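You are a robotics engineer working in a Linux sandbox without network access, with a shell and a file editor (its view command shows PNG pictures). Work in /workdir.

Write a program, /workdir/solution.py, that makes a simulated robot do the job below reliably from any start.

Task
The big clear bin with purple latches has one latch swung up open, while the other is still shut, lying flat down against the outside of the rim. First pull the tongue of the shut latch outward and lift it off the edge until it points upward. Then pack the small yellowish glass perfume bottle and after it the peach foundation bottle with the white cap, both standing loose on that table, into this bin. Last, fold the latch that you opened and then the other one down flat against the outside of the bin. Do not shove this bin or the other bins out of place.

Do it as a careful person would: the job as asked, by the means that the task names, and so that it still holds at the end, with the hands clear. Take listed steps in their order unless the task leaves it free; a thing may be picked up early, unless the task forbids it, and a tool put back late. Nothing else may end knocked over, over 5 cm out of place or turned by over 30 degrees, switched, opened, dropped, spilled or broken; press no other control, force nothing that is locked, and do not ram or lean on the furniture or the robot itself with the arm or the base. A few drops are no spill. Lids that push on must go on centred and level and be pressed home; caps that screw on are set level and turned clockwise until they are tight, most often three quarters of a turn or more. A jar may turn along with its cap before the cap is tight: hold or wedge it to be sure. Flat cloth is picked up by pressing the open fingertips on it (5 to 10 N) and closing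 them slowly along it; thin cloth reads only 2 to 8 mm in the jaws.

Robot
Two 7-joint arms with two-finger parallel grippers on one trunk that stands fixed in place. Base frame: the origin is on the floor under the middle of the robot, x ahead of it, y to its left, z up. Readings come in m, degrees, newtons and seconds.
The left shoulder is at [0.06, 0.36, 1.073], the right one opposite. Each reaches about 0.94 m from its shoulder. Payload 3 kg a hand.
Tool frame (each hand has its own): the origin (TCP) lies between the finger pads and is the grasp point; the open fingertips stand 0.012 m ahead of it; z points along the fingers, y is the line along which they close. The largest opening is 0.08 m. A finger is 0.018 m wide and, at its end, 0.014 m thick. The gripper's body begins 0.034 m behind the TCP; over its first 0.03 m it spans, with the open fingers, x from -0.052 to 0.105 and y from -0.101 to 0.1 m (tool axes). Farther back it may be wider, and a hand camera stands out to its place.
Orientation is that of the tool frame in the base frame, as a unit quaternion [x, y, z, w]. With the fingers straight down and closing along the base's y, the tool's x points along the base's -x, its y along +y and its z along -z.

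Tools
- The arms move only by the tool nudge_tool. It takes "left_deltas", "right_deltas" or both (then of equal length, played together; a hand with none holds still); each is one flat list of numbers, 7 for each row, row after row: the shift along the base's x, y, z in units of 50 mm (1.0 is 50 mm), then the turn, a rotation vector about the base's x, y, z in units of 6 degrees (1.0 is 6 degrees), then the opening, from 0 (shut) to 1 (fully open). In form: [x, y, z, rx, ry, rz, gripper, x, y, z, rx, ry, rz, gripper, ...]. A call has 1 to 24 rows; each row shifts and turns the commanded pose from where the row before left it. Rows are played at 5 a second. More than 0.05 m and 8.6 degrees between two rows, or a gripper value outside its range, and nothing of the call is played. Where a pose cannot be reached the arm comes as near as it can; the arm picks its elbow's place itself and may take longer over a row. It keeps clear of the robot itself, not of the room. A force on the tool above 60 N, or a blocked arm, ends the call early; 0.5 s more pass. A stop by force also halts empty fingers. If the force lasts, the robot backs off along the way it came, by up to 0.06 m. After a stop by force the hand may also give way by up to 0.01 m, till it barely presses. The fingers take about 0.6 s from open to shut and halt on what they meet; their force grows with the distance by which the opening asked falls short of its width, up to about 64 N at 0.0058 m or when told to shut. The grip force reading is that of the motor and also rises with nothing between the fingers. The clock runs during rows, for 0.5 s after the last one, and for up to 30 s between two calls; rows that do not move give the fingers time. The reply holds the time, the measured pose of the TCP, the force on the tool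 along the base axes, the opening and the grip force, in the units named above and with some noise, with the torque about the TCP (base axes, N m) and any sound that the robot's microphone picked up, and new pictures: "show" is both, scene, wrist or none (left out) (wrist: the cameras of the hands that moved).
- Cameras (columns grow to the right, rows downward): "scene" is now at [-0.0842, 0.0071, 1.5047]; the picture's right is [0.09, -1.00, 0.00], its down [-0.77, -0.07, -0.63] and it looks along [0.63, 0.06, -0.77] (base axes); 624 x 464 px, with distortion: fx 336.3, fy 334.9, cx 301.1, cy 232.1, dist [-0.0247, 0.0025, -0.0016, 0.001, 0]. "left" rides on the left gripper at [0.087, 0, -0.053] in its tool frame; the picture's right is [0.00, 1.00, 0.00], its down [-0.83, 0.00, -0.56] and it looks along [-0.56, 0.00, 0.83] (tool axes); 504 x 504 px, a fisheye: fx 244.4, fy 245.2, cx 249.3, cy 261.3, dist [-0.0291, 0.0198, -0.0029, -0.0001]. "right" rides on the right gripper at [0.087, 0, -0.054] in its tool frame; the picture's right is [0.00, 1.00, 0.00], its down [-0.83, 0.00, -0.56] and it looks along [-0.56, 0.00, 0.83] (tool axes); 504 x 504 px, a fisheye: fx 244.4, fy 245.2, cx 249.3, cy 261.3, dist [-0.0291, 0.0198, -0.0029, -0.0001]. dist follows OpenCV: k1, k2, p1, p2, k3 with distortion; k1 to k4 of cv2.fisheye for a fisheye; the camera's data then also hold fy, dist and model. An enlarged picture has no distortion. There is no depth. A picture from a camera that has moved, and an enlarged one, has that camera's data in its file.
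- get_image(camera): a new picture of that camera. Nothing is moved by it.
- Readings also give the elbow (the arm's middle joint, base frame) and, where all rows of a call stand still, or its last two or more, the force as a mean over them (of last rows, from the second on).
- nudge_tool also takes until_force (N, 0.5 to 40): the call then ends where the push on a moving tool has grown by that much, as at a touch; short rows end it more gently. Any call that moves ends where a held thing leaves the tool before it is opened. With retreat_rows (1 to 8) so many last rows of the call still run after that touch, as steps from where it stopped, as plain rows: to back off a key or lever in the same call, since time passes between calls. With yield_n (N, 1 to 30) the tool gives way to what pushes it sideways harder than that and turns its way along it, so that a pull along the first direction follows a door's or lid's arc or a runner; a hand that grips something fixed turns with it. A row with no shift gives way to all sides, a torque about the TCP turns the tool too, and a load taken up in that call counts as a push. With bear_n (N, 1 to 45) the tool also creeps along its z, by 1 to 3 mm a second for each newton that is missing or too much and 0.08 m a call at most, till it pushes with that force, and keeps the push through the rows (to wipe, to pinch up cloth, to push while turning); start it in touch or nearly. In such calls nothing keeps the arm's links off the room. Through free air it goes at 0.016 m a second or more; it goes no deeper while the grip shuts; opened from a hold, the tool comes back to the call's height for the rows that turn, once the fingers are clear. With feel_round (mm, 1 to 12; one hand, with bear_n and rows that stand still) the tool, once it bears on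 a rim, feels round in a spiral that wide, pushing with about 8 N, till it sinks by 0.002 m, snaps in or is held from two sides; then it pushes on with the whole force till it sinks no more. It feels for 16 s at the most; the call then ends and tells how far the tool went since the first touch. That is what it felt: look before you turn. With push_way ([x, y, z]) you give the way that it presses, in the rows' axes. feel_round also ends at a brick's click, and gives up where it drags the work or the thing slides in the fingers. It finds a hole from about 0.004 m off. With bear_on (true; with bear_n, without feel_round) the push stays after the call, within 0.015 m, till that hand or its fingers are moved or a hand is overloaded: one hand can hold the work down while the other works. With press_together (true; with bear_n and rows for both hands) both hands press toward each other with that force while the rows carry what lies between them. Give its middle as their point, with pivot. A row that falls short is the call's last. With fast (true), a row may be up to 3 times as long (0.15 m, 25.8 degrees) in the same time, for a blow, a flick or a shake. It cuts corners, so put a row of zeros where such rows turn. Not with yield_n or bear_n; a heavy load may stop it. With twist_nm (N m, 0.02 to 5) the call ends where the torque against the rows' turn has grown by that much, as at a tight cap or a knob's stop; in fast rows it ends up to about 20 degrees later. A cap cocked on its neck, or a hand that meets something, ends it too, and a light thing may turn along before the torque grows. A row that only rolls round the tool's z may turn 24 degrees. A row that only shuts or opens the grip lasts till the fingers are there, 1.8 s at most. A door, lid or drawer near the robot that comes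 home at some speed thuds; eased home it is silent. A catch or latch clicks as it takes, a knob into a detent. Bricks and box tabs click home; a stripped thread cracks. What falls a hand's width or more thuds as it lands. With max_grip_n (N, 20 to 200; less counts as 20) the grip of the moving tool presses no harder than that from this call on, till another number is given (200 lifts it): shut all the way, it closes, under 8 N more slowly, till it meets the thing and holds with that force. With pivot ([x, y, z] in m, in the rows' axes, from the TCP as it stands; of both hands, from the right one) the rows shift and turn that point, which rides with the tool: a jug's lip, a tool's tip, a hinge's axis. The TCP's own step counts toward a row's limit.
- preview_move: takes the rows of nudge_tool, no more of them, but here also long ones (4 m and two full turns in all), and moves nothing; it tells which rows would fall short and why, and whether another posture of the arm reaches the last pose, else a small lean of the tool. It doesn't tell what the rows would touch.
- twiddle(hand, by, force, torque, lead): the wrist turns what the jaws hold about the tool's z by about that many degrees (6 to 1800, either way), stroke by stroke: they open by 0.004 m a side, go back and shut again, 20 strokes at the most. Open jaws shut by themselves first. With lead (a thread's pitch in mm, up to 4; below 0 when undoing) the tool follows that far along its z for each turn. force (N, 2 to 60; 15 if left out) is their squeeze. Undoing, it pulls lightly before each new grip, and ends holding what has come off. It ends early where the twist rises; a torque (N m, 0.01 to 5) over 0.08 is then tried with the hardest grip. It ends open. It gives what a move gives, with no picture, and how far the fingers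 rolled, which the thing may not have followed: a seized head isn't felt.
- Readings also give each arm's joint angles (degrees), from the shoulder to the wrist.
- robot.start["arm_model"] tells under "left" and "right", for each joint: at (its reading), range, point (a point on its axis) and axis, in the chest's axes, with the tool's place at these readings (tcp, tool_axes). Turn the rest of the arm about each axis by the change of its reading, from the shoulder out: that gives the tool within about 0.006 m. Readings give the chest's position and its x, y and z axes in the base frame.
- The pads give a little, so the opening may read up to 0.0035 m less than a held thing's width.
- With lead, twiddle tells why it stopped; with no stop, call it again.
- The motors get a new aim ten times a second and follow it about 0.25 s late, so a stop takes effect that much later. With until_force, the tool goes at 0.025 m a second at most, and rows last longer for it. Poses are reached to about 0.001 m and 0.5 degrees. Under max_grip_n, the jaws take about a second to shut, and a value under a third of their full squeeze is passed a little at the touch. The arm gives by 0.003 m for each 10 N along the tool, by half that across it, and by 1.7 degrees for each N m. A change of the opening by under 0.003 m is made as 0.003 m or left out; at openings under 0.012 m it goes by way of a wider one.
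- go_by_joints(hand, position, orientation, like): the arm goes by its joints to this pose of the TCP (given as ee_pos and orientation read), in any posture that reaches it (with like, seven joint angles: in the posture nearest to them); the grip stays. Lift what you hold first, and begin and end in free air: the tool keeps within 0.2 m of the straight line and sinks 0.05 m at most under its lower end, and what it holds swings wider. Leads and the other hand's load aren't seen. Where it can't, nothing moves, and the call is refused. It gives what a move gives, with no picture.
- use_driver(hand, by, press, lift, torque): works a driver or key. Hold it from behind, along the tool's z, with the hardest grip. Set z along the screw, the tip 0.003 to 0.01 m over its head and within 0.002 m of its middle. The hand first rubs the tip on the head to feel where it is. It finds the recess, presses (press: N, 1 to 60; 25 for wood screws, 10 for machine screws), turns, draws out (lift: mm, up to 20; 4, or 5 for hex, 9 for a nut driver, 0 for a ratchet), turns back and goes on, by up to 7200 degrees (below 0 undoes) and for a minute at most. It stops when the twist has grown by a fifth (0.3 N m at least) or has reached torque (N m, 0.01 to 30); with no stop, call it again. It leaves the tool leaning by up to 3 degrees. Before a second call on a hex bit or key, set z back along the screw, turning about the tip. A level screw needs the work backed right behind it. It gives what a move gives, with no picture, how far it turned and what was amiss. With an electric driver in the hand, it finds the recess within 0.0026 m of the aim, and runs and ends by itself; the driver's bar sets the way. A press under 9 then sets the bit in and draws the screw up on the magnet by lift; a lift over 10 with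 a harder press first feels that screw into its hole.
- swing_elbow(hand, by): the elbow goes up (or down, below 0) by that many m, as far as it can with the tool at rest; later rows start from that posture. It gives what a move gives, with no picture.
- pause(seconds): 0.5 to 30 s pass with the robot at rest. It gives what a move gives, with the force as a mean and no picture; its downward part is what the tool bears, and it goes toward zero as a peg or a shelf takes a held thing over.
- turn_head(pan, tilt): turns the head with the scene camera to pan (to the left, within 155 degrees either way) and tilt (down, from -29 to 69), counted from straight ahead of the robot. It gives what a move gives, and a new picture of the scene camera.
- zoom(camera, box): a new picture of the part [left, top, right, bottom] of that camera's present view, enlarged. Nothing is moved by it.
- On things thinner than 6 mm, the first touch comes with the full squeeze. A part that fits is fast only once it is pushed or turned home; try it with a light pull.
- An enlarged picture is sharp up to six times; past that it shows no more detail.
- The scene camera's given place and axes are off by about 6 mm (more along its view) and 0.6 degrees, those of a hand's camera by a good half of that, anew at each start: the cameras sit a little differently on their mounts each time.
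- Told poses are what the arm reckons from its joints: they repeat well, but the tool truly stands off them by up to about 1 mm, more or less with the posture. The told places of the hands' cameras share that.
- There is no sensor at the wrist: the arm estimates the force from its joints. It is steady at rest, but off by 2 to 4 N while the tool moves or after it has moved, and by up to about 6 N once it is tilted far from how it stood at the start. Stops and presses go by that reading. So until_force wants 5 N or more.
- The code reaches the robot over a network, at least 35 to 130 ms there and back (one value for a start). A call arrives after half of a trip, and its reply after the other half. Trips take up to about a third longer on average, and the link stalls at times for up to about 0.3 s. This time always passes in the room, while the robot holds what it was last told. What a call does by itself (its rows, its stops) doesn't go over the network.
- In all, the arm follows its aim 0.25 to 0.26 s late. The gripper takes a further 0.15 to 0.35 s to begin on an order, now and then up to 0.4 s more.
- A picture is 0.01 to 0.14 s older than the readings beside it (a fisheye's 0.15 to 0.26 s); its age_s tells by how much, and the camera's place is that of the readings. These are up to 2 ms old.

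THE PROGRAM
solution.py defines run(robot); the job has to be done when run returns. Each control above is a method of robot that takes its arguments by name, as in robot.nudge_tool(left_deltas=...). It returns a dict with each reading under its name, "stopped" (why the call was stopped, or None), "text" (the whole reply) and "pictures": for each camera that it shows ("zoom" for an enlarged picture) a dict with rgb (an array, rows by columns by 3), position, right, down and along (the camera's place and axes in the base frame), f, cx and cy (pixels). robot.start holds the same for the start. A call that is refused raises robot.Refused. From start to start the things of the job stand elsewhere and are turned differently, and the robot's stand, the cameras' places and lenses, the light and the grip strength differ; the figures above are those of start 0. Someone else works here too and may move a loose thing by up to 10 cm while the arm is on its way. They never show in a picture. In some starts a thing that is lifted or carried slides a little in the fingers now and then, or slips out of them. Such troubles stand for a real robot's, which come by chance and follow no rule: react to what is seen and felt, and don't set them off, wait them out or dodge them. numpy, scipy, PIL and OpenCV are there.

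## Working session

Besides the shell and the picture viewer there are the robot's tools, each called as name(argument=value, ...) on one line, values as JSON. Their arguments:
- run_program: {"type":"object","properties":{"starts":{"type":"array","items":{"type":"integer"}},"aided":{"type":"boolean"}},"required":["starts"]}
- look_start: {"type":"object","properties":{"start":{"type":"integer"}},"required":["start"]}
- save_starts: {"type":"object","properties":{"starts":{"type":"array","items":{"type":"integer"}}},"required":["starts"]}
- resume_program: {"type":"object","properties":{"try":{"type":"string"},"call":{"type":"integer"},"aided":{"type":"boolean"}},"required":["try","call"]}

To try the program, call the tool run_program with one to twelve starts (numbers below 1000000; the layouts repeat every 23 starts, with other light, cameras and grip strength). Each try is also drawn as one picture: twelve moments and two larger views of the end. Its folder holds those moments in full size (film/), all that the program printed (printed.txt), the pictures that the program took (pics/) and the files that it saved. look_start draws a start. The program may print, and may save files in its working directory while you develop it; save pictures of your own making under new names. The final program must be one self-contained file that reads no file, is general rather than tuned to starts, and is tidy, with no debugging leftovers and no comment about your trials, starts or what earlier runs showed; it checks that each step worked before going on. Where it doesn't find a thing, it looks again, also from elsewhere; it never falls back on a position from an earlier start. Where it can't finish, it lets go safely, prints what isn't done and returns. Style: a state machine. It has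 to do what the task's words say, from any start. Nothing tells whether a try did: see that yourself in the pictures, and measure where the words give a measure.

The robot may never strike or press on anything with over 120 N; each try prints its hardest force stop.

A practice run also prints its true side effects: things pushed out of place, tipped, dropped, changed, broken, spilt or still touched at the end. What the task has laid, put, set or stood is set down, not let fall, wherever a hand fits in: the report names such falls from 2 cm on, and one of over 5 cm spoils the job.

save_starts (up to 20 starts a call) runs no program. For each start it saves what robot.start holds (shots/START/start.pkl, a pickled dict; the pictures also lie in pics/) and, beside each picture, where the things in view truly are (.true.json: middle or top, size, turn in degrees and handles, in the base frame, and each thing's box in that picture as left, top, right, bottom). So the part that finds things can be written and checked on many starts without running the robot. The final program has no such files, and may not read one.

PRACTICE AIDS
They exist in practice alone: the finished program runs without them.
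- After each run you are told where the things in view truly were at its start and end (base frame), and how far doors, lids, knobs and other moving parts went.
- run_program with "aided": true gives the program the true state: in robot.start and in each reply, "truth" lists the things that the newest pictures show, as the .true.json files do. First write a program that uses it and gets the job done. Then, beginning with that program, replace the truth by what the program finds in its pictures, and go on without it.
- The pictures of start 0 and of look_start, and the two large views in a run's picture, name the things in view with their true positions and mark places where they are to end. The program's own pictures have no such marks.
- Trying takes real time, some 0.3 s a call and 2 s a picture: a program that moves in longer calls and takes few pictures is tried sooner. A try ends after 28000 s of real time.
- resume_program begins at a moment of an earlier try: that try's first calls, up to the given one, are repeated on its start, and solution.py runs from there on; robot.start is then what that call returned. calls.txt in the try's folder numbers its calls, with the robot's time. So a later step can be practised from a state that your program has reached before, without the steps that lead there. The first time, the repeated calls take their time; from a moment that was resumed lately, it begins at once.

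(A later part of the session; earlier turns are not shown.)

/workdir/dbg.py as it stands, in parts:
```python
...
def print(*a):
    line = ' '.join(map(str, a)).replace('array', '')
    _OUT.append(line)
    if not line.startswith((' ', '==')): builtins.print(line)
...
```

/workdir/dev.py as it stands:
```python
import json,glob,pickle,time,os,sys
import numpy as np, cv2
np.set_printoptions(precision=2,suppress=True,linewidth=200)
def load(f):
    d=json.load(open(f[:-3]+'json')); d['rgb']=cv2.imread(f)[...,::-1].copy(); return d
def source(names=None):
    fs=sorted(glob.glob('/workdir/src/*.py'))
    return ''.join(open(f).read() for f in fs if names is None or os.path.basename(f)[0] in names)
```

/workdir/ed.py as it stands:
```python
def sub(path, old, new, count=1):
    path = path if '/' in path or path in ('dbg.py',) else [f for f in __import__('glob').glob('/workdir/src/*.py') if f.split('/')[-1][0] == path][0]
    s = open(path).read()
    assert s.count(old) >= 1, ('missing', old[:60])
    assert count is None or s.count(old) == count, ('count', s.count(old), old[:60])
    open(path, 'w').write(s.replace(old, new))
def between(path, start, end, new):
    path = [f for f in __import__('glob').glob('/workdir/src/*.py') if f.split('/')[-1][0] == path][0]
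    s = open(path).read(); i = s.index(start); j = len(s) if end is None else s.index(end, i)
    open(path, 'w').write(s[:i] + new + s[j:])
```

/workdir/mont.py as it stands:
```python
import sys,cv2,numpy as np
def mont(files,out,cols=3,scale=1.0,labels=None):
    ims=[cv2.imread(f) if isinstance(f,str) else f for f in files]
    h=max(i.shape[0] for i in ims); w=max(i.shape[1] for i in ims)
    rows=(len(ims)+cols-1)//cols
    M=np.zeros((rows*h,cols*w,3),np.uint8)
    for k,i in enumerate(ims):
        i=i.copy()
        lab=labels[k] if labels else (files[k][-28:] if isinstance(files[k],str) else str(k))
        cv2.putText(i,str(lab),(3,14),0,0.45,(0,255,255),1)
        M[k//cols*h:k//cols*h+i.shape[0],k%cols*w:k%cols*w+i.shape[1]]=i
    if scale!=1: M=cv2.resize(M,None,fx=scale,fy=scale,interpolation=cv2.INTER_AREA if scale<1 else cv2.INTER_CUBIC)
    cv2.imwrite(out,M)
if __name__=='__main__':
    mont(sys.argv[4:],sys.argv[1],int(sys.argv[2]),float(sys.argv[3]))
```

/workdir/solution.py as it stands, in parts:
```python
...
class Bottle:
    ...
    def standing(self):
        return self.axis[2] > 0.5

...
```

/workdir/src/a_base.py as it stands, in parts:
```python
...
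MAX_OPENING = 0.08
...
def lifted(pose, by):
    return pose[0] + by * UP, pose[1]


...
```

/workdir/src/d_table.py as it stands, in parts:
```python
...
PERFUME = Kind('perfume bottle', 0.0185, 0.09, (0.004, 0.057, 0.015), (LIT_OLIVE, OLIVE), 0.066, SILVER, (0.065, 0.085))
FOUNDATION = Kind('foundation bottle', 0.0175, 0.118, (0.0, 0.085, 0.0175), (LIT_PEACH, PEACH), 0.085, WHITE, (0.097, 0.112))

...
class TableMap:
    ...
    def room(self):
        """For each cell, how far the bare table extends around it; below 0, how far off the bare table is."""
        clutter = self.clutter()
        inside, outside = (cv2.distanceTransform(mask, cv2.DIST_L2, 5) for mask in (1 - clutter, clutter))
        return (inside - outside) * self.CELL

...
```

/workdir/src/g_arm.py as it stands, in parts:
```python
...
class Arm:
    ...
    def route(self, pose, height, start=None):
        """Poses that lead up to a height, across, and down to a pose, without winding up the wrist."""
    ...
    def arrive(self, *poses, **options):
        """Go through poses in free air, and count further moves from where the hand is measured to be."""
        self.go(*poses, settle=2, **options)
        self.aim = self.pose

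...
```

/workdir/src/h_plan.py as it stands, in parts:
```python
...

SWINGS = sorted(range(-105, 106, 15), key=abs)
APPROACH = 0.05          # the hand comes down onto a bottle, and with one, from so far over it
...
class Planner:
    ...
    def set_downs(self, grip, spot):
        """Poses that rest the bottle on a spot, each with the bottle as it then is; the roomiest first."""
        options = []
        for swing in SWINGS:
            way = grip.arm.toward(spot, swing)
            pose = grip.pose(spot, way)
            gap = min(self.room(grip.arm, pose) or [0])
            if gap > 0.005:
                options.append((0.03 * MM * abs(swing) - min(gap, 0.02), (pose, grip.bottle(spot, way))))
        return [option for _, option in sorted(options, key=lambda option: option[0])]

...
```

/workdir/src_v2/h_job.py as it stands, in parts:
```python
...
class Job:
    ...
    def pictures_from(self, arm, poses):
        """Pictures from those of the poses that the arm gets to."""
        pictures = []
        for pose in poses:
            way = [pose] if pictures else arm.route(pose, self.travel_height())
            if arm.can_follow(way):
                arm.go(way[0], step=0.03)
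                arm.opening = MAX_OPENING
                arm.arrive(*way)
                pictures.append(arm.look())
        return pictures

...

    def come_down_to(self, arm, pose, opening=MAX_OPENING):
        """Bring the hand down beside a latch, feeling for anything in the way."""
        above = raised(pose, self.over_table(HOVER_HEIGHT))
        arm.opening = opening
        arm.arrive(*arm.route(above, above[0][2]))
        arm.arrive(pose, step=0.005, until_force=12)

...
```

```bash
cd /workdir && export OMP_NUM_THREADS=1 && python - <<'EOF'
from ed import *
sub('d','WHITE, (0.097, 0.112))','WHITE, (0.1, 0.112))')
sub('h','SWINGS = sorted(range(-105, 106, 15), key=abs)','SWINGS = sorted(range(-105, 151, 15), key=abs)')
sub('h','gap = min(self.room(grip.arm, pose) or [0])\n            if gap > 0.005:','gap = min(self.room(grip.arm, lifted(pose, 0.003)) or [0])\n            if gap > 0.005:')
sub('j','''    def come_down_to(self, arm, pose, opening=MAX_OPENING):''','''    def come_down_to(self, arm, pose):''')
sub('j','''        arm.opening = opening
        arm.arrive(*arm.route(above, above[0][2]))''','''        arm.opening = MAX_OPENING
        arm.arrive(*arm.route(above, above[0][2]))''')
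EOF
python t_plan.py; python - <<'EOF'
import pickle
s=pickle.load(open('/workdir/shots/0/start.pkl','rb'))
for k in ('left','right'): print(k, s['arm_model'][k]['range'], s['arm_model'][k]['at'])
EOF
python ev.py 024 025 | tail -30
```

```text
0 0.9s R a65 l12 r0 s0 g30/30 h320>bin0 | R a100 l0 r0 s0 g17/30 h340>bin1
1 1.2s L a65 l24 r0 s105 g16/30 h300>bin0 | L a100 l24 r0 s0 g30/30 h320>bin1
2 1.0s R a65 l0 r0 s-45 g30/11 h300>bin0 | R a100 l0 r0 s0 g30/30 h340>bin1
3 1.2s L a65 l12 r-0 s0 g30/17 h320>bin0 | R a100 l0 r0 s0 g30/30 h149>113 | L a100 l0 r0 s90 g26/30 h340>bin1
4 1.1s L a65 l12 r-0 s0 g30/30 h320>bin0 | R a100 l0 r0 s-30 g30/13 h149>116 | L a100 l0 r0 s-15 g13/30 h340>bin1
5 1.4s R a65 l0 r0 s-75 g21/28 h140>130 | L a65 l0 r0 s30 g22/30 h320>bin0 | R a100 l12 r0 s0 g30/30 h149>130 | L a100 l0 r0 s0 g24/30 h340>bin1
6 1.0s L a65 l12 r-0 s0 g30/30 h320>bin0 | L a100 l0 r0 s0 g30/30 h340>bin1
7 1.2s L a65 l0 r0 s0 g30/30 h320>bin0 | L a100 l24 r-0 s0 g30/30 h340>bin1
8 1.5s R a65 l0 r0 s0 g30/30 h120>68 | L a65 l12 r-0 s120 g19/30 h320>bin0 | L a100 l12 r-0 s0 g24/30 h340>bin1
9 1.5s R a65 l12 r-0 s-60 g30/12 h220>90 | L a65 l0 r0 s105 g14/30 h320>bin0 | L a100 l0 r0 s0 g30/30 h340>bin1
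10 1.1s L a65 l24 r0 s0 g14/30 h320>bin0 | R a100 l0 r0 s0 g30/30 h150>115 | L a100 l0 r0 s0 g13/30 h340>bin1
11 1.4s R a65 l0 r0 s0 g30/23 h120>76 | L a65 l0 r0 s120 g16/30 h320>bin0 | L a100 l24 r-0 s30 g30/30 h340>bin1
12 1.8s R a65 l0 r0 s0 g30/30 h120>96 | L a65 l0 r0 s105 g14/30 h320>bin0 | R a100 l0 r0 s-30 g30/16 h150>76 | L a100 l0 r0 s105 g19/30 h340>bin1
13 1.0s L a65 l0 r0 s105 g14/30 h320>bin0 | L a100 l0 r0 s0 g30/30 h340>bin1
14 1.8s R a65 l24 r-0 s0 g30/11 h240>132 | L a65 l0 r0 s30 g23/30 h320>bin0 | R a100 l0 r0 s0 g30/30 h150>112 | L a100 l0 r0 s90 g21/30 h340>bin1
15 1.7s R a65 l0 r0 s0 g30/30 h120>88 | L a65 l0 r0 s105 g13/30 h320>bin0 | R a100 l0 r0 s0 g30/14 h150>88 | L a100 l0 r0 s105 g18/30 h340>bin1
16 1.3s R a65 l0 r0 s-15 g21/30 h120>109 | L a65 l0 r0 s90 g13/30 h320>bin0 | L a100 l0 r0 s0 g30/30 h340>bin1
17 3.2s L_ a25 l20 r0 s68 g18/30 h100>228 | R a65 l45 r-0 s192 g30/30 h107>153 | L a65 l0 r0 s0 g16/30 h320>bin0 | R a100 l0 r0 s0 g30/30 h150>112 | L a100 l0 r0 s90 g30/30 h340>bin1
18 1.4s R a85 l0 r0 s0 g30/-11 h260>151 | L a65 l0 r0 s0 g17/30 h320>bin0 | L a100 l24 r0 s0 g30/30 h340>bin1
19 1.5s R a65 l0 r0 s0 g30/30 h120>125 | L a65 l0 r0 s0 g15/30 h320>bin0 | R a100 l12 r0 s0 g30/30 h150>102 | L a100 l0 r0 s90 g20/30 h340>bin1
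20 1.8s R a65 l12 r-0 s-90 g22/15 h240>73 | L a65 l0 r0 s120 g14/30 h320>bin0 | R a100 l0 r0 s0 g30/30 h150>73 | L a100 l0 r0 s120 g19/30 h340>bin1
21 1.4s R a65 l0 r0 s-30 g16/14 h120>167 | L a65 l0 r0 s0 g22/30 h320>bin0 | L a100 l24 r0 s0 g30/30 h340>bin1
22 1.1s L a65 l12 r-0 s0 g16/30 h320>bin0 | R a100 l0 r0 s0 g30/26 h150>108 | L a100 l0 r0 s-15 g19/30 h340>bin1
left [[-164.0, 164.0], [-99.0, 99.0], [-164.0, 164.0], [6.0, 174.0], [-164.0, 164.0], [-33.0, 179.0], [-209.0, 119.0]] [10.19, -11.07, 6.23, 121.56, 1.25, 69.54, 15.86]
right [[-164.0, 164.0], [-99.0, 99.0], [-164.0, 164.0], [6.0, 174.0], [-164.0, 164.0], [-33.0, 179.0], [-209.0, 119.0]] [5.51, -22.42, 4.38, 126.69, 1.69, 75.7, 9.15]
foun bin True 10 | score min 0.42 (26:17) med 0.61 | margin min 0.25 (26:17) med 0.41 | ghost 0.13 (24:16) | err med 1.5 max 3.3 (23:10)
foun close False 12 | score min 0.53 (37:11) med 0.77 | margin min 0.45 (37:11) med 0.60 | ghost 0.03 (42:11) | err med 2.0 max 4.2 (39:11)
foun close True 29 | score min 0.50 (41:4) med 0.81 | margin min 0.30 (41:4) med 0.65 | ghost 0.17 (42:5) | err med 0.9 max 3.9 (39:5)
foun far False 12 | score min 0.49 (37:9) med 0.78 | margin min 0.38 (37:9) med 0.60 | ghost 0.17 (42:9) | err med 2.7 max 5.3 (38:9)
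foun far True 24 | score min 0.53 (41:1) med 0.83 | margin min 0.28 (23:1) med 0.60 | ghost 0.17 (32:1) | err med 1.9 max 5.1 (23:1)
foun grasp False 1 | score min 0.86 (33:12) med 0.86 | margin min 0.86 (33:12) med 0.86 | ghost 0.00 (33:12) | err med 1.2 max 1.2 (33:12)
foun grasp True 29 | score min 0.35 (24:15) med 0.43 | margin min 0.35 (24:15) med 0.43 | ghost 0.00 (23:9) | err med 2.1 max 6.7 (26:9)
foun hover True 29 | score min 0.51 (44:6) med 0.78 | margin min 0.51 (44:6) med 0.78 | ghost 0.00 (23:8) | err med 2.2 max 6.7 (44:6)
perf bin True 11 | score min 0.41 (26:5) med 0.53 | margin min 0.26 (33:5) med 0.34 | ghost 0.10 (26:5) | err med 2.1 max 3.7 (23:5)
perf close False 9 | score min 0.56 (43:10) med 0.75 | margin min 0.44 (38:10) med 0.62 | ghost 0.14 (39:10) | err med 3.0 max 5.2 (43:10)
perf close True 29 | score min 0.46 (32:5) med 0.82 | margin min 0.33 (32:5) med 0.61 | ghost 0.10 (29:5) | err med 1.2 max 2.9 (28:2)
perf far False 9 | score min 0.46 (43:8) med 0.75 | margin min 0.43 (43:8) med 0.63 | ghost 0.29 (36:8) | err med 2.9 max 4.6 (43:8)
perf far True 24 | score min 0.57 (28:0) med 0.77 | margin min 0.22 (25:5) med 0.57 | ghost 0.39 (23:0) | err med 2.5 max 5.2 (24:0)
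perf grasp True 26 | score min 0.57 (32:4) med 0.79 | margin min 0.57 (32:4) med 0.79 | ghost 0.00 (23:3) | err med 1.8 max 4.2 (29:7)
perf hover True 26 | score min 0.60 (28:3) med 0.85 | margin min 0.60 (28:3) med 0.85 | ghost 0.00 (24:3) | err med 1.2 max 2.1 (29:6)
```

```bash
cd /workdir && cat src/*.py dbg.py > solution.py
```

```text
(no output)
```

run_program(starts=[28,33,41,43], aided=true)

```text
start 28: the program crashed; ended at 168 s after 137 calls; force stops 0; side effects: none; picture: runs/026_start28/film.png
truly, at the start (base frame, m): purple bin latch middle [0.726, 0.125, 0.91], turned to 0.0 degrees (shut 0.0, open 180.0); slim perfume bottle middle [0.792, -0.259, 0.786], turned -115.0 degrees; brow kit bin middle [0.71, 0.313, 0.831], turned 5.0 degrees; peach foundation bottle middle [0.833, -0.166, 0.8], turned 17.0 degrees; purple bin latch middle [0.694, 0.5, 0.927], turned to 180.0 degrees (shut 0.0, open 180.0)
truly, at the end (base frame, m): purple bin latch middle [0.725, 0.126, 0.927], turned to 180.0 degrees (shut 0.0, open 180.0); slim perfume bottle middle [0.792, -0.259, 0.786], turned -115.0 degrees; brow kit bin middle [0.711, 0.313, 0.831], turned 4.0 degrees; peach foundation bottle middle [0.833, -0.166, 0.8], turned 17.0 degrees; purple bin latch middle [0.697, 0.501, 0.927], turned to 180.0 degrees (shut 0.0, open 180.0); brick lipstick middle [0.813, -0.373, 0.816], turned 90.0 degrees; brick lipstick middle [0.816, -0.356, 0.783], turned -3.0 degrees; brick lipstick middle [0.84, -0.376, 0.831], turned 24.0 degrees; brick lipstick middle [0.867, -0.36, 0.81], turned 24.0 degrees; brick lipstick middle [0.835, -0.338, 0.753], turned -85.0 degrees; brick lipstick middle [0.847, -0.353, 0.768], turned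 -161.0 degrees; brick lipstick middle [0.849, -0.414, 0.816], turned 24.0 degrees; lipstick bin middle [0.84, -0.42, 0.795], turned 5.0 degrees; lipstick bag middle [0.845, -0.42, 0.793], turned 1.0 degrees; brick lipstick middle [0.849, -0.433, 0.831], turned 27.0 degrees; lipstick bag middle [0.842, -0.42, 0.761], turned 8.0 degrees
truly, parts that move: purple bin latch turns from 0 (shut) to 180 (open) degrees: 0 at the start, 0 to 0 on the way, 0 at the end; purple bin latch turns from 0 (shut) to 180 (open) degrees: 180 at the start, 180 to 180 on the way, 180 at the end; purple bin latch turns from 0 (shut) to 180 (open) degrees: 0 at the start, 0 to 0 on the way, 0 at the end; purple bin latch turns from 0 (shut) to 180 (open) degrees: 0.2 at the start, 0.2 to 180 on the way, 180 at the end; purple bin latch turns from 0 (shut) to 180 (open) degrees: 180 at the start, 180 to 180 on the way, 180 at the end
Traceback (most recent call last):
  File "solution.py", line 1552, in run
    try: Job(robot).run()
         ~~~~~~~~~~~~~~^^
  File "solution.py", line 1063, in run
    state = getattr(self, state.name.lower())()
  File "solution.py", line 1497, in g
    return f(self, *a, **k)
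  File "solution.py", line 1378, in pick
    self.confirm_place(arm, bottle)
    ~~~~~~~~~~~~~~~~~~^^^^^^^^^^^^^
  File "solution.py", line 1419, in confirm_place
    seen, sure = find_bottle([view], bottle.kind, near, standing=[bottle.standing])
                 ~~~~~~~~~~~^^^^^^^^^^^^^^^^^^^^^^^^^^^^^^^^^^^^^^^^^^^^^^^^^^^^^^^
  File "solution.py", line 1503, in find_bottle_
    b, sure = fb(views, kind, places, on_table, standing)
              ~~^^^^^^^^^^^^^^^^^^^^^^^^^^^^^^^^^^^^^^^^^
  File "solution.py", line 498, in find_bottle
    likely = sum(view.match(kind.colours[upright], middles) for view in views)
  File "solution.py", line 498, in <genexpr>
    likely = sum(view.match(kind.colours[upright], middles) for view in views)
                            ~~~~~~~~~~~~^^^^^^^^^
TypeError: tuple indices must be integers or slices, not numpy.bool

start 33: the program crashed; ended at 169 s after 138 calls; force stops 0; side effects: none; picture: runs/026_start33/film.png
truly, at the start (base frame, m): purple bin latch middle [0.642, 0.02, 0.899], turned to 0.0 degrees (shut 0.0, open 180.0); slim perfume bottle middle [0.709, -0.191, 0.775], turned -105.0 degrees; brow kit bin middle [0.636, 0.208, 0.82], turned 2.0 degrees; peach foundation bottle middle [0.587, -0.37, 0.789], turned -44.0 degrees; purple bin latch middle [0.63, 0.396, 0.916], turned to 180.0 degrees (shut 0.0, open 180.0); cream brow kit middle [0.594, 0.271, 0.776], turned 109.0 degrees; cream brow kit middle [0.665, 0.263, 0.776], turned 113.0 degrees; mascara bag middle [0.579, 0.289, 0.752], turned 92.0 degrees; navy brow kit middle [0.67, 0.114, 0.812], turned 110.0 degrees; mascara bag middle [0.586, 0.123, 0.788], turned 89.0 degrees; mascara bag middle [0.688, 0.293, 0.752], turned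 93.0 degrees; mascara bag middle [0.692, 0.125, 0.788], turned 92.0 degrees; mascara bag middle [0.584, 0.124, 0.752], turned 91.0 degrees; silver mascara middle [0.892, 0.368, 0.851], turned 16.0 degrees; mascara bag middle [0.693, 0.126, 0.752], turned 92.0 degrees
truly, at the end (base frame, m): slim perfume bottle middle [0.709, -0.191, 0.775], turned -105.0 degrees; brow kit bin middle [0.636, 0.209, 0.82], turned 2.0 degrees; peach foundation bottle middle [0.587, -0.37, 0.789], turned -44.0 degrees; purple bin latch middle [0.63, 0.397, 0.916], turned to 180.0 degrees (shut 0.0, open 180.0); white brow kit middle [0.884, -0.17, 0.796], turned 95.0 degrees; cream brow kit middle [0.879, -0.164, 0.778], turned -97.0 degrees; white brow kit middle [0.926, -0.168, 0.818], turned 66.0 degrees; mascara bag middle [0.921, -0.182, 0.752], turned 80.0 degrees; white brow kit middle [0.933, -0.208, 0.79], turned 77.0 degrees; cream brow kit middle [0.96, -0.264, 0.784], turned 172.0 degrees; cream brow kit middle [0.91, -0.375, 0.829], turned -6.0 degrees; blush lip balm middle [0.917, -0.035, 0.759], turned -74.0 degrees; brow kit bin middle [0.975, -0.199, 0.784], turned -4.0 degrees; white brow kit middle [0.98, -0.144, 0.79], turned -11.0 degrees; brick lipstick middle [0.735, -0.456, 0.742], turned -93.0 degrees; white brow kit middle [0.989, -0.168, 0.804], turned -134.0 degrees
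truly, parts that move: purple bin latch turns from 0 (shut) to 180 (open) degrees: 0 at the start, 0 to 0 on the way, 0 at the end; purple bin latch turns from 0 (shut) to 180 (open) degrees: 180 at the start, 180 to 180 on the way, 180 at the end; purple bin latch turns from 0 (shut) to 180 (open) degrees: 0.4 at the start, 0.4 to 0.4 on the way, 0.4 at the end; purple bin latch turns from 0 (shut) to 180 (open) degrees: 33.5 at the start, 33.5 to 180 on the way, 180 at the end; purple bin latch turns from 0 (shut) to 180 (open) degrees: 180 at the start, 180 to 180 on the way, 180 at the end; purple bin latch turns from 0 (shut) to 180 (open) degrees: 180 at the start, 180 to 180 on the way, 180 at the end
Traceback (most recent call last):
  File "solution.py", line 1552, in run
    try: Job(robot).run()
         ~~~~~~~~~~~~~~^^
  File "solution.py", line 1063, in run
    state = getattr(self, state.name.lower())()
  File "solution.py", line 1497, in g
    return f(self, *a, **k)
  File "solution.py", line 1378, in pick
    self.confirm_place(arm, bottle)
    ~~~~~~~~~~~~~~~~~~^^^^^^^^^^^^^
  File "solution.py", line 1419, in confirm_place
    seen, sure = find_bottle([view], bottle.kind, near, standing=[bottle.standing])
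                 ~~~~~~~~~~~^^^^^^^^^^^^^^^^^^^^^^^^^^^^^^^^^^^^^^^^^^^^^^^^^^^^^^^
  File "solution.py", line 1503, in find_bottle_
    b, sure = fb(views, kind, places, on_table, standing)
              ~~^^^^^^^^^^^^^^^^^^^^^^^^^^^^^^^^^^^^^^^^^
  File "solution.py", line 498, in find_bottle
    likely = sum(view.match(kind.colours[upright], middles) for view in views)
  File "solution.py", line 498, in <genexpr>
    likely = sum(view.match(kind.colours[upright], middles) for view in views)
                            ~~~~~~~~~~~~^^^^^^^^^
TypeError: tuple indices must be integers or slices, not numpy.bool

start 41: the program crashed; ended at 159 s after 137 calls; force stops 0; side effects: none; picture: runs/026_start41/film.png
truly, at the start (base frame, m): purple bin latch middle [0.722, 0.104, 0.914], turned to 0.0 degrees (shut 0.0, open 180.0); slim perfume bottle middle [0.836, -0.3, 0.791], turned -16.0 degrees; brow kit bin middle [0.718, 0.292, 0.836], turned 1.0 degrees; peach foundation bottle middle [0.671, -0.248, 0.805], turned 68.0 degrees; purple bin latch middle [0.713, 0.48, 0.931], turned to 180.0 degrees (shut 0.0, open 180.0); brick lipstick middle [0.807, -0.403, 0.835], turned 21.0 degrees; brick lipstick middle [0.78, -0.398, 0.82], turned 87.0 degrees; white brow kit middle [0.928, -0.067, 0.811], turned 101.0 degrees; brick lipstick middle [0.835, -0.389, 0.814], turned 21.0 degrees; brick lipstick middle [0.784, -0.381, 0.787], turned -6.0 degrees
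truly, at the end (base frame, m): purple bin latch middle [0.722, 0.106, 0.931], turned to 180.0 degrees (shut 0.0, open 180.0); slim perfume bottle middle [0.836, -0.3, 0.791], turned -16.0 degrees; brow kit bin middle [0.717, 0.294, 0.836], turned 1.0 degrees; peach foundation bottle middle [0.671, -0.248, 0.805], turned 68.0 degrees; purple bin latch middle [0.713, 0.482, 0.931], turned to 180.0 degrees (shut 0.0, open 180.0); brick lipstick middle [0.835, -0.389, 0.814], turned 21.0 degrees; brick lipstick middle [0.807, -0.403, 0.835], turned 21.0 degrees; brick lipstick middle [0.78, -0.398, 0.82], turned 87.0 degrees; brick lipstick middle [0.784, -0.381, 0.787], turned -6.0 degrees; brick lipstick middle [0.816, -0.38, 0.772], turned -165.0 degrees; brick lipstick middle [0.804, -0.365, 0.757], turned -88.0 degrees; cream brow kit middle [0.972, -0.269, 0.845], turned 0.0 degrees; brick lipstick middle [0.814, -0.441, 0.82], turned 20.0 degrees; cream brow kit middle [0.992, -0.3, 0.827], turned -4.0 degrees; wand concealer bag middle [0.955, -0.321, 0.768], turned 2.0 degrees; cream brow kit middle [0.973, -0.369, 0.815], turned 179.0 degrees
truly, parts that move: purple bin latch turns from 0 (shut) to 180 (open) degrees: 0 at the start, 0 to 0 on the way, 0 at the end; purple bin latch turns from 0 (shut) to 180 (open) degrees: 180 at the start, 180 to 180 on the way, 180 at the end; purple bin latch turns from 0 (shut) to 180 (open) degrees: 0.1 at the start, 0.1 to 0.1 on the way, 0.1 at the end; purple bin latch turns from 0 (shut) to 180 (open) degrees: 23.4 at the start, 23.4 to 23.4 on the way, 23.4 at the end; purple bin latch turns from 0 (shut) to 180 (open) degrees: 180 at the start, 180 to 180 on the way, 180 at the end; purple bin latch turns from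 0 (shut) to 180 (open) degrees: 22.6 at the start, 22.6 to 128.5 on the way, 128.5 at the end; purple bin latch turns from 0 (shut) to 180 (open) degrees: 180 at the start, 180 to 180 on the way, 180 at the end; purple bin latch turns from 0 (shut) to 180 (open) degrees: 180 at the start, 180 to 180 on the way, 180 at the end
Traceback (most recent call last):
  File "solution.py", line 1552, in run
    try: Job(robot).run()
         ~~~~~~~~~~~~~~^^
  File "solution.py", line 1063, in run
    state = getattr(self, state.name.lower())()
  File "solution.py", line 1497, in g
    return f(self, *a, **k)
  File "solution.py", line 1378, in pick
    self.confirm_place(arm, bottle)
    ~~~~~~~~~~~~~~~~~~^^^^^^^^^^^^^
  File "solution.py", line 1419, in confirm_place
    seen, sure = find_bottle([view], bottle.kind, near, standing=[bottle.standing])
                 ~~~~~~~~~~~^^^^^^^^^^^^^^^^^^^^^^^^^^^^^^^^^^^^^^^^^^^^^^^^^^^^^^^
  File "solution.py", line 1503, in find_bottle_
    b, sure = fb(views, kind, places, on_table, standing)
              ~~^^^^^^^^^^^^^^^^^^^^^^^^^^^^^^^^^^^^^^^^^
  File "solution.py", line 498, in find_bottle
    likely = sum(view.match(kind.colours[upright], middles) for view in views)
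  File "solution.py", line 498, in <genexpr>
    likely = sum(view.match(kind.colours[upright], middles) for view in views)
                            ~~~~~~~~~~~~^^^^^^^^^
TypeError: tuple indices must be integers or slices, not numpy.bool

start 43: the program crashed; ended at 161 s after 136 calls; force stops 0; side effects: none; picture: runs/026_start43/film.png
truly, at the start (base frame, m): purple bin latch middle [0.685, -0.041, 0.913], turned to 0.0 degrees (shut 0.0, open 180.0); slim perfume bottle middle [0.779, -0.357, 0.79], turned -145.0 degrees; brow kit bin middle [0.7, 0.147, 0.835], turned -4.0 degrees; peach foundation bottle middle [0.708, -0.252, 0.804], turned 55.0 degrees; purple bin latch middle [0.715, 0.334, 0.93], turned to 180.0 degrees (shut 0.0, open 180.0); cream brow kit middle [0.665, 0.214, 0.791], turned 103.0 degrees
truly, at the end (base frame, m): purple bin latch middle [0.687, -0.032, 0.93], turned to 180.0 degrees (shut 0.0, open 180.0); slim perfume bottle middle [0.779, -0.357, 0.79], turned -145.0 degrees; brow kit bin middle [0.702, 0.155, 0.835], turned -4.0 degrees; peach foundation bottle middle [0.708, -0.252, 0.804], turned 55.0 degrees; purple bin latch middle [0.716, 0.343, 0.93], turned to 180.0 degrees (shut 0.0, open 180.0); brick lipstick middle [0.801, -0.475, 0.819], turned 84.0 degrees; brick lipstick middle [0.806, -0.458, 0.786], turned -8.0 degrees; brick lipstick middle [0.828, -0.482, 0.835], turned 19.0 degrees; brick lipstick middle [0.827, -0.443, 0.756], turned -90.0 degrees; brick lipstick middle [0.856, -0.468, 0.813], turned 19.0 degrees; brick lipstick middle [0.838, -0.459, 0.771], turned -167.0 degrees; brick lipstick middle [0.833, -0.52, 0.819], turned 18.0 degrees; lipstick bin middle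 [0.824, -0.525, 0.799], turned -1.0 degrees; lipstick bag middle [0.829, -0.525, 0.796], turned -4.0 degrees; brick lipstick middle [0.831, -0.539, 0.835], turned 21.0 degrees; lipstick bag middle [0.826, -0.525, 0.765], turned 3.0 degrees
truly, parts that move: purple bin latch turns from 0 (shut) to 180 (open) degrees: 0 at the start, 0 to 0 on the way, 0 at the end; purple bin latch turns from 0 (shut) to 180 (open) degrees: 180 at the start, 180 to 180 on the way, 180 at the end; purple bin latch turns from 0 (shut) to 180 (open) degrees: 0 at the start, 0 to 0 on the way, 0 at the end; purple bin latch turns from 0 (shut) to 180 (open) degrees: 180 at the start, 180 to 180 on the way, 180 at the end; purple bin latch turns from 0 (shut) to 180 (open) degrees: 0.4 at the start, 0.4 to 0.4 on the way, 0.4 at the end; purple bin latch turns from 0 (shut) to 180 (open) degrees: 180 at the start, 180 to 180 on the way, 180 at the end; purple bin latch turns from 0 (shut) to 180 (open) degrees: 28.8 at the start, 28.8 to 123.8 on the way, 123.8 at the end; purple bin latch turns from 0 (shut) to 180 (open) degrees: 180 at the start, 180 to 180 on the way, 180 at the end
Traceback (most recent call last):
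  File "solution.py", line 1552, in run
    try: Job(robot).run()
         ~~~~~~~~~~~~~~^^
  File "solution.py", line 1063, in run
    state = getattr(self, state.name.lower())()
  File "solution.py", line 1497, in g
    return f(self, *a, **k)
  File "solution.py", line 1378, in pick
    self.confirm_place(arm, bottle)
    ~~~~~~~~~~~~~~~~~~^^^^^^^^^^^^^
  File "solution.py", line 1419, in confirm_place
    seen, sure = find_bottle([view], bottle.kind, near, standing=[bottle.standing])
                 ~~~~~~~~~~~^^^^^^^^^^^^^^^^^^^^^^^^^^^^^^^^^^^^^^^^^^^^^^^^^^^^^^^
  File "solution.py", line 1503, in find_bottle_
    b, sure = fb(views, kind, places, on_table, standing)
              ~~^^^^^^^^^^^^^^^^^^^^^^^^^^^^^^^^^^^^^^^^^
  File "solution.py", line 498, in find_bottle
    likely = sum(view.match(kind.colours[upright], middles) for view in views)
  File "solution.py", line 498, in <genexpr>
    likely = sum(view.match(kind.colours[upright], middles) for view in views)
                            ~~~~~~~~~~~~^^^^^^^^^
TypeError: tuple indices must be integers or slices, not numpy.bool
```

```bash
cd /workdir && python - <<'EOF'
from ed import *
sub('d','return self.axis[2] > 0.5','return bool(self.axis[2] > 0.5)')
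EOF
cat src/*.py dbg.py > solution.py; cat runs/026_start43/trace.txt; cat src/c_latch.py | sed -n 1,60p
```

```text
== find_bin t=0
   latch 6 [0.715 0.333 0.922] 180.4 [(([-0.5, -0.5, -0.2]), 180.0)]
   latch 6 [ 0.686 -0.04   0.921] 1.4 [(([ 1.1,  0.6, -0.8]), 0.0)]
== pull_tongue t=45
   latch 3 [ 0.686 -0.041  0.922] 1.5 [(([0.5, 0.4, 0.2]), 0.0)]
    right True [0.69  0.004 0.91 ] to [0.691 0.004 0.911] lean 26 w 80.0 [-1.9  2.1 -2.5] tq 0.84 g 0 None 
   latch 3 [ 0.687 -0.034  0.921] 29.9 [(([-0.1, -0.1, -0.5]), 28.8)]
== lift_tongue t=86
   latch 3 [ 0.687 -0.031  0.921] 181.2 [(([ 0.3,  0.6, -0.6]), 180.0)]
== find_cartons t=110
   cartons [([0.735, 0.206, 0.8  ]), ([0.666, 0.221, 0.8  ]), ([0.723, 0.244, 0.8  ]), ([0.656, 0.26 , 0.8  ])]
== survey_table t=123
   find perf 3 (1, ([ 0.777, -0.358,  0.789])) 0.68 [([-2., -1., -1.])]
   find foun 3 (1, ([ 0.706, -0.254,  0.803])) 0.72 [([-2., -2., -1.])]
== pick t=138
   find perf 3 (1, ([ 0.779, -0.357,  0.79 ])) 0.85 [([ 0., -0., -0.])]
    right True [ 0.779 -0.358  0.86 ] to [ 0.779 -0.357  0.86 ] lean 12 w 60.0 [ 1.7 -2.   0.7] tq 0.33 g 0 None 


# ---------------------------------------------------------------- finding the latches

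@dataclass
class Latch:
    hinge: np.ndarray    # middle of the hinge
    out: np.ndarray      # level, away from the bin
    angle: float         # 0: shut, hanging down; 180: open, pointing up

    @property
    def ahead(self):
        """Along the hinge, away from the robot."""
        along = np.cross(self.out, UP)
        return along if along @ self.hinge > 0 else -along

    def at(self, out, up):
        return self.hinge + out * self.out + up * UP

    def tongue(self, radius, angle=None):
        angle = np.radians(self.angle if angle is None else angle)
        return self.at(radius * np.sin(angle), -radius * np.cos(angle))

    def hand(self, dip):
        """Tool axes that point at the bin, `dip` degrees under the level, the camera along the hinge."""
        z = -np.cos(np.radians(dip)) * self.out - np.sin(np.radians(dip)) * UP
        return np.column_stack([-self.ahead, np.cross(z, -self.ahead), z])

    def view(self, dip, swing):
        """A pose that shows the latch; `swing` turns the camera to the outside of the bin."""
        axes = turn(np.cross(-self.ahead, self.out), swing) @ self.hand(dip)
        return self.hinge - 0.075 * axes[:, 2] + 0.06 * np.cos(np.radians(dip)) * UP, axes

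    def finger_at(self, out, up, dip, opening=MAX_OPENING):
        """The pose that puts the end of the outer finger's pad so many mm from the hinge."""
        axes = self.hand(dip)
        inward = axes[:, 1] * np.sign(axes[:, 1] @ (UP - self.out))
        return self.at(out * MM, up * MM) + inward * opening / 2 - FINGERTIP * axes[:, 2], axes

    def readings(self):
        """The latch, and the same outline read end for end if a latch can stand so."""
        other = Latch(self.tongue(TONGUE_LENGTH - BARREL_RADIUS), self.out, (self.angle + 270) % 360 - 90)
        return [self, other] if abs(other.angle - 90) < 110 else [self]

    def hull(self):
        a = np.linspace(0, 2 * np.pi, 12, endpoint=False)[:, None]
        ring = np.cos(a) * self.out + np.sin(a) * UP
        section = np.vstack([self.hinge + BARREL_RADIUS * ring,
                             self.tongue(TONGUE_LENGTH - TONGUE_RADIUS) + TONGUE_RADIUS * ring])
        side = LATCH_HALF_WIDTH * np.cross(self.out, UP)
        return np.vstack([section - side, section + side])


def purple_layer(picture):
    """How purple each pixel is, against the picture's overall colour cast."""
    tints, cast = picture.tints(), np.log(picture.cast())
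    red, blue = tints[..., 0] - cast[0], tints[..., 1] - cast[2]
    return np.minimum(red, blue) - 0.5 * np.maximum(red - 2 * blue, 0)
```

run_program(starts=[43], aided=true)

```text
start 43: the program ran to its end; ended at 734 s after 513 calls; force stops 0; side effects: none; picture: runs/027_start43/film.png
truly, at the start (base frame, m): purple bin latch middle [0.685, -0.041, 0.913], turned to 0.0 degrees (shut 0.0, open 180.0); slim perfume bottle middle [0.779, -0.357, 0.79], turned -145.0 degrees; brow kit bin middle [0.7, 0.147, 0.835], turned -4.0 degrees; peach foundation bottle middle [0.708, -0.252, 0.804], turned 55.0 degrees; purple bin latch middle [0.715, 0.334, 0.93], turned to 180.0 degrees (shut 0.0, open 180.0); cream brow kit middle [0.665, 0.214, 0.791], turned 103.0 degrees
truly, at the end (base frame, m): purple bin latch middle [0.686, -0.036, 0.913], turned to 0.0 degrees (shut 0.0, open 180.0); slim perfume bottle middle [0.735, 0.204, 0.842], turned -99.0 degrees; brow kit bin middle [0.7, 0.152, 0.835], turned -5.0 degrees; peach foundation bottle middle [0.661, 0.214, 0.856], turned -54.0 degrees; purple bin latch middle [0.715, 0.339, 0.913], turned to 0.0 degrees (shut 0.0, open 180.0); wand concealer bag middle [0.168, 0.751, 0.914], turned 13.0 degrees; wand concealer bag middle [0.163, 0.749, 0.878], turned 104.0 degrees; wand concealer bag middle [0.229, 0.755, 0.841], turned 12.0 degrees; wand concealer bag middle [0.148, 0.771, 0.843], turned 177.0 degrees; wand concealer bag middle [0.291, 0.717, 0.797], turned -89.0 degrees; lip balm bag middle [0.221, 0.658, 0.794], turned -51.0 degrees
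truly, parts that move: purple bin latch turns from 0 (shut) to 180 (open) degrees: 0 at the start, 0 to 0 on the way, 0 at the end; purple bin latch turns from 0 (shut) to 180 (open) degrees: 180 at the start, 180 to 180 on the way, 180 at the end; purple bin latch turns from 0 (shut) to 180 (open) degrees: 0 at the start, 0 to 0 on the way, 0 at the end; purple bin latch turns from 0 (shut) to 180 (open) degrees: 180 at the start, 180 to 180 on the way, 180 at the end; purple bin latch turns from 0 (shut) to 180 (open) degrees: 0.3 at the start, 0.3 to 0.3 on the way, 0.3 at the end; purple bin latch turns from 0 (shut) to 180 (open) degrees: 180 at the start, 180 to 180 on the way, 180 at the end; purple bin latch turns from 0 (shut) to 180 (open) degrees: 28.7 at the start, 0 to 130.4 on the way, 0 at the end; purple bin latch turns from 0 (shut) to 180 (open) degrees: 180 at the start, 180 to 180 on the way, 180 at the end
STOW: the foundation bottle is not in the fingers
SET_ASIDE: the foundation bottle is not in the fingers
Done.
```

```bash
cd /workdir && sed -n '12,200p' runs/027_start43/trace.txt | cut -c1-190
```

```text
== survey_table t=123
   find perf 3 (1, ([ 0.778, -0.359,  0.789])) 0.68 [([-1., -2., -1.])]
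   find foun 3 (1, ([ 0.707, -0.253,  0.803])) 0.77 [([-1., -1., -1.])]
== pick t=138
   find perf 3 (1, ([ 0.779, -0.357,  0.79 ])) 0.85 [([ 0., -0., -0.])]
    right True [ 0.779 -0.357  0.859] to [ 0.779 -0.357  0.86 ] lean 12 w 60.0 [ 2.  -2.2  0.6] tq 0.33 g 0 None 
   find perf 1 (1, ([ 0.78 , -0.359,  0.79 ])) 0.88 [([ 1., -2., -0.])]
    right True [ 0.779 -0.357  0.81 ] to [ 0.779 -0.357  0.81 ] lean 12 w 60.0 [ 0.8 -1.2 -1. ] tq 0.26 g 0 None 
    right True [ 0.78  -0.357  0.811] to [ 0.779 -0.357  0.81 ] lean 12 w 34.4 [ 0.7 -1.4 -0.8] tq 0.25 g 33 None 
== set_aside t=167
    right False [ 0.668 -0.111  0.811] to [ 0.668 -0.112  0.789] lean 12 w 34.4 [ 0.6 -0.3 -0.9] tq 0.03 g 33 stopped in row 19 (right hand): touch; the commanded pose now lies on the row's 
    right False [ 0.667 -0.112  0.811] to [ 0.668 -0.112  0.789] lean 12 w 34.4 [ 2.4 -0.5  0.8] tq 0.22 g 32 stopped in row 3 (right hand): touch; the commanded pose now lies on the row's l
== pick t=187
   find perf 3 (1, ([ 0.665, -0.112,  0.79 ])) 0.84 [([-1., -0., -0.])]
    left True [ 0.665 -0.113  0.861] to [ 0.665 -0.112  0.86 ] lean 0 w 60.0 [-0.4 -0.5  2.2] tq 0.12 g 0 None 
   find perf 1 (1, ([ 0.666, -0.112,  0.79 ])) 0.74 [([ 0.,  0., -0.])]
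    left True [ 0.664 -0.113  0.811] to [ 0.665 -0.112  0.81 ] lean 0 w 60.0 [-0.7 -0.5  1.9] tq 0.12 g 0 None 
    left True [ 0.664 -0.113  0.811] to [ 0.665 -0.112  0.81 ] lean 0 w 35.2 [-0.9 -0.7  1.9] tq 0.15 g 33 None 
== stow t=224
    left False [0.735 0.205 0.863] to [0.734 0.204 0.842] lean 0 w 35.2 [-0.7 -1.7  0.9] tq 0.25 g 33 stopped in row 19 (left hand): touch; the commanded pose now lies on the row's line, as 
    left False [0.735 0.205 0.862] to [0.734 0.204 0.842] lean 0 w 35.2 [-0.5 -1.5  1.8] tq 0.22 g 33 stopped in row 3 (left hand): touch; the commanded pose now lies on the row's line, as f
== check_packed t=243
   find perf 3 (1, ([0.736, 0.203, 0.842])) 0.70 [([-0., -2., -0.])]
   find perf 3 (0, ([0.773, 0.202, 0.768])) 0.20 [([ 37.,  -3., -74.])]
   find perf 3 (1, ([0.747, 0.201, 0.825])) 0.40 [([ 11.,  -4., -17.])]
   find perf 3 (1, ([0.724, 0.21 , 0.865])) 0.29 [([-12.,   5.,  23.])]
== find_cartons t=253
   cartons [([0.734, 0.204, 0.797]), ([0.665, 0.219, 0.797]), ([0.656, 0.258, 0.797]), ([0.723, 0.242, 0.797])]
== survey_table t=260
   find foun 3 (1, ([ 0.708, -0.253,  0.803])) 0.74 [([-0., -1., -1.])]
== pick t=274
   find foun 3 (1, ([ 0.708, -0.252,  0.804])) 0.76 [([-0., -0., -0.])]
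    right True [ 0.707 -0.252  0.895] to [ 0.708 -0.252  0.895] lean 0 w 60.0 [ 1.8 -0.5 -0.7] tq 0.11 g 0 None 
   find foun 1 (1, ([ 0.706, -0.252,  0.804])) 0.75 [([-2., -0., -0.])]
    right True [ 0.707 -0.253  0.845] to [ 0.708 -0.252  0.845] lean 0 w 60.0 [-0.1  0.9  0.2] tq 0.18 g 0 None 
    right True [ 0.707 -0.253  0.845] to [ 0.708 -0.252  0.845] lean 0 w 33.2 [0.  0.9 0.5] tq 0.18 g 33 None 
== set_aside t=299
    right False [ 0.669 -0.093  0.846] to [ 0.668 -0.092  0.824] lean 0 w 33.2 [ 0.9 -1.1 -1.4] tq 0.06 g 33 stopped in row 19 (right hand): touch; the commanded pose now lies on the row's l
    right False [ 0.669 -0.092  0.846] to [ 0.668 -0.092  0.824] lean 0 w 33.2 [ 1.2 -0.8 -1.4] tq 0.14 g 34 stopped in row 3 (right hand): touch; the commanded pose now lies on the row's li
== pick t=313
   find foun 3 (1, ([ 0.667, -0.092,  0.804])) 0.79 [([ 0., -0., -0.])]
    left True [ 0.667 -0.092  0.895] to [ 0.667 -0.092  0.895] lean 12 w 60.0 [-0.6 -1.4  2.8] tq 0.26 g 0 None 
   find foun 1 (1, ([ 0.667, -0.094,  0.804])) 0.80 [([ 0., -2., -0.])]
    left True [ 0.667 -0.093  0.846] to [ 0.667 -0.092  0.845] lean 12 w 60.0 [ 0.  -0.6  2. ] tq 0.16 g 0 None 
    left True [ 0.667 -0.093  0.847] to [ 0.667 -0.092  0.845] lean 12 w 33.2 [-0.3 -0.7  4.3] tq 0.21 g 33 None 
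== stow t=348
    left False [ 0.666 -0.031  1.084] to [0.665 0.219 0.947] lean 10 w 0.0 [-0.7 -0.3  1.1] tq 0.11 g 26 stopped in row 12 (left hand): the held thing left the tool; the commanded pose is no
STOW: the foundation bottle is not in the fingers
== find_bin t=357
   latch 3 [0.716 0.339 0.922] 181.0 [(([ 0.3, -0.6,  0.5]), 180.0)]
   latch 3 [ 0.686 -0.035  0.922] 181.2 [(([0.4, 0.4, 0.1]), 180.0)]
== find_cartons t=393
   cartons [([0.735, 0.203, 0.797]), ([0.666, 0.218, 0.797]), ([0.657, 0.257, 0.797]), ([0.724, 0.241, 0.797])]
== survey_table t=406
   find foun 3 (0, ([ 0.748, -0.148,  0.763])) 0.79 [([ 0., -2.,  1.])]
== pick t=420
   find foun 3 (0, ([ 0.748, -0.148,  0.763])) 0.86 [([ 0., -2.,  1.])]
    right True [ 0.749 -0.147  0.814] to [ 0.748 -0.148  0.815] lean 20 w 60.0 [-0.7 -0.8 -1.8] tq 0.22 g 0 None 
   find foun 1 (0, ([ 0.749, -0.147,  0.763])) 0.78 [([ 1., -1.,  1.])]
    right True [ 0.749 -0.147  0.765] to [ 0.748 -0.148  0.765] lean 20 w 60.0 [-0.9  1.8 -0.3] tq 0.20 g 0 None 
    right True [ 0.749 -0.147  0.765] to [ 0.748 -0.148  0.765] lean 20 w 36.8 [-1.   1.7 -0.2] tq 0.21 g 33 None 
== set_aside t=452
    right False [ 0.789 -0.287  0.766] to [ 0.788 -0.286  0.745] lean 20 w 36.8 [1.3 0.6 0.9] tq 0.16 g 32 stopped in row 19 (right hand): touch; the commanded pose now lies on the row's lin
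    right False [ 0.789 -0.287  0.766] to [ 0.788 -0.286  0.745] lean 20 w 36.8 [1.  1.1 1. ] tq 0.16 g 32 stopped in row 3 (right hand): touch; the commanded pose now lies on the row's line
== pick t=472
   find foun 3 (0, ([ 0.787, -0.288,  0.763])) 0.94 [([-3.,  0.,  1.])]
    right True [ 0.749 -0.279  0.815] to [ 0.748 -0.278  0.815] lean 45 w 59.6 [0.  2.5 1.8] tq 0.23 g 0 None 
   find foun 1 (0, ([ 0.789, -0.288,  0.763])) 0.96 [([-1.,  0.,  1.])]
    right True [ 0.748 -0.279  0.765] to [ 0.748 -0.278  0.765] lean 45 w 59.6 [-0.5  2.3 -0.2] tq 0.30 g 0 None 
    right True [ 0.748 -0.279  0.765] to [ 0.748 -0.278  0.765] lean 45 w 33.2 [-1.2  2.1  3.2] tq 0.47 g 33 None 
== set_aside t=508
    right False [ 0.741 -0.258  0.851] to [ 0.688 -0.086  0.895] lean 36 w 0.0 [ 2.5  0.1 -1.5] tq 0.21 g 25 stopped in row 6 (right hand): the held thing left the tool; the commanded pose i
SET_ASIDE: the foundation bottle is not in the fingers
== survey_table t=515
   find foun 3 (0, ([ 0.78 , -0.279,  0.763])) 0.89 [([-4., -0.,  1.])]
== pick t=530
   find foun 3 (0, ([ 0.782, -0.279,  0.763])) 0.94 [([-2.,  0.,  1.])]
    right True [ 0.743 -0.268  0.815] to [ 0.742 -0.267  0.815] lean 45 w 59.6 [ 1.4 -0.1  3. ] tq 0.28 g 0 None 
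   find foun 1 (0, ([ 0.783, -0.279,  0.763])) 0.95 [([-1., -0.,  1.])]
    right True [ 0.743 -0.268  0.765] to [ 0.742 -0.267  0.765] lean 45 w 59.6 [0.6 3.5 0.5] tq 0.39 g 0 None 
    right True [ 0.743 -0.268  0.765] to [ 0.742 -0.267  0.765] lean 45 w 33.2 [0.2 3.7 0.3] tq 0.38 g 33 None 
== set_aside t=562
    right False [ 0.688 -0.086  0.846] to [ 0.688 -0.086  0.825] lean 45 w 33.2 [-1.2  2.4  1.1] tq 0.31 g 33 stopped in row 19 (right hand): touch; the commanded pose now lies on the row's 
    right False [ 0.688 -0.086  0.846] to [ 0.688 -0.086  0.825] lean 45 w 33.2 [-1.1  2.4  1.9] tq 0.36 g 33 stopped in row 3 (right hand): touch; the commanded pose now lies on the row's l
== pick t=579
   find foun 3 (1, ([ 0.69 , -0.084,  0.804])) 0.90 [([-0., -1.,  0.])]
    left True [ 0.69  -0.084  0.895] to [ 0.69  -0.084  0.895] lean 17 w 59.6 [-0.4 -0.8  3.7] tq 0.12 g 0 None 
   find foun 1 (1, ([ 0.69 , -0.085,  0.804])) 0.93 [([-0., -2.,  0.])]
    left True [ 0.69  -0.084  0.846] to [ 0.69  -0.084  0.845] lean 17 w 59.6 [0.  0.1 2.4] tq 0.04 g 0 None 
    left True [ 0.69  -0.084  0.847] to [ 0.69  -0.084  0.845] lean 17 w 36.8 [-0.7  0.4  4.3] tq 0.04 g 33 None 
== stow t=613
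    left False [0.666 0.219 0.898] to [0.666 0.218 0.877] lean 12 w 36.8 [ 0.6 -0.6  3.8] tq 0.18 g 31 stopped in row 19 (left hand): touch; the commanded pose now lies on the row's line, as
    left False [0.667 0.218 0.898] to [0.666 0.218 0.877] lean 12 w 36.4 [0.7 0.1 4.2] tq 0.24 g 30 stopped in row 3 (left hand): touch; the commanded pose now lies on the row's line, as far
== check_packed t=630
   find foun 3 (1, ([0.661, 0.214, 0.856])) 0.72 [([-0., -1.,  0.])]
   find foun 3 (1, ([0.666, 0.214, 0.809])) 0.11 [([  5.,  -1., -47.])]
   find foun 3 (1, ([0.662, 0.213, 0.839])) 0.39 [([  1.,  -2., -17.])]
   find foun 3 (1, ([0.651, 0.217, 0.879])) 0.30 [([-10.,   2.,  23.])]
== fold_latch t=645
   latch 3 [ 0.686 -0.034  0.922] 181.0 [(([ 0.4,  0.7, -0.3]), 180.0)]
    right True [ 0.688 -0.028  0.907] to [ 0.687 -0.027  0.908] lean 0 w 26.8 [ 1.4 -0.4 -0.1] tq 0.26 g 0 None 
    right True [ 0.688 -0.028  0.907] to [ 0.687 -0.027  0.908] lean 0 w 20.8 [ 1.7 -1.6  0. ] tq 0.22 g 1 None 
    right True [ 0.687 -0.027  0.907] to [ 0.687 -0.027  0.908] lean 0 w 16.4 [0.6 1.7 0.4] tq 0.45 g 32 None 
   latch 3 [ 0.685 -0.033  0.922] 1.0 [(([-0.6,  0.6,  0.1]), 0.0)]
== fold_latch t=689
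   latch 3 [0.715 0.34  0.921] 180.1 [(([-0.7, -0.6, -0.5]), 180.0)]
    left True [0.715 0.334 0.908] to [0.715 0.333 0.907] lean 0 w 26.8 [-1.8  1.1  0.7] tq 0.29 g 0 None 
    left True [0.715 0.334 0.908] to [0.715 0.333 0.907] lean 0 w 20.8 [-0.9  2.5  0.1] tq 0.19 g 1 None 
    left True [0.715 0.333 0.908] to [0.715 0.333 0.907] lean 1 w 16.0 [-0.8 -2.1  1.5] tq 0.19 g 32 None 
   latch 3 [0.715 0.339 0.923] -0.3 [(([-0.3,  0.3,  0.6]), 0.0)]
Done.
```

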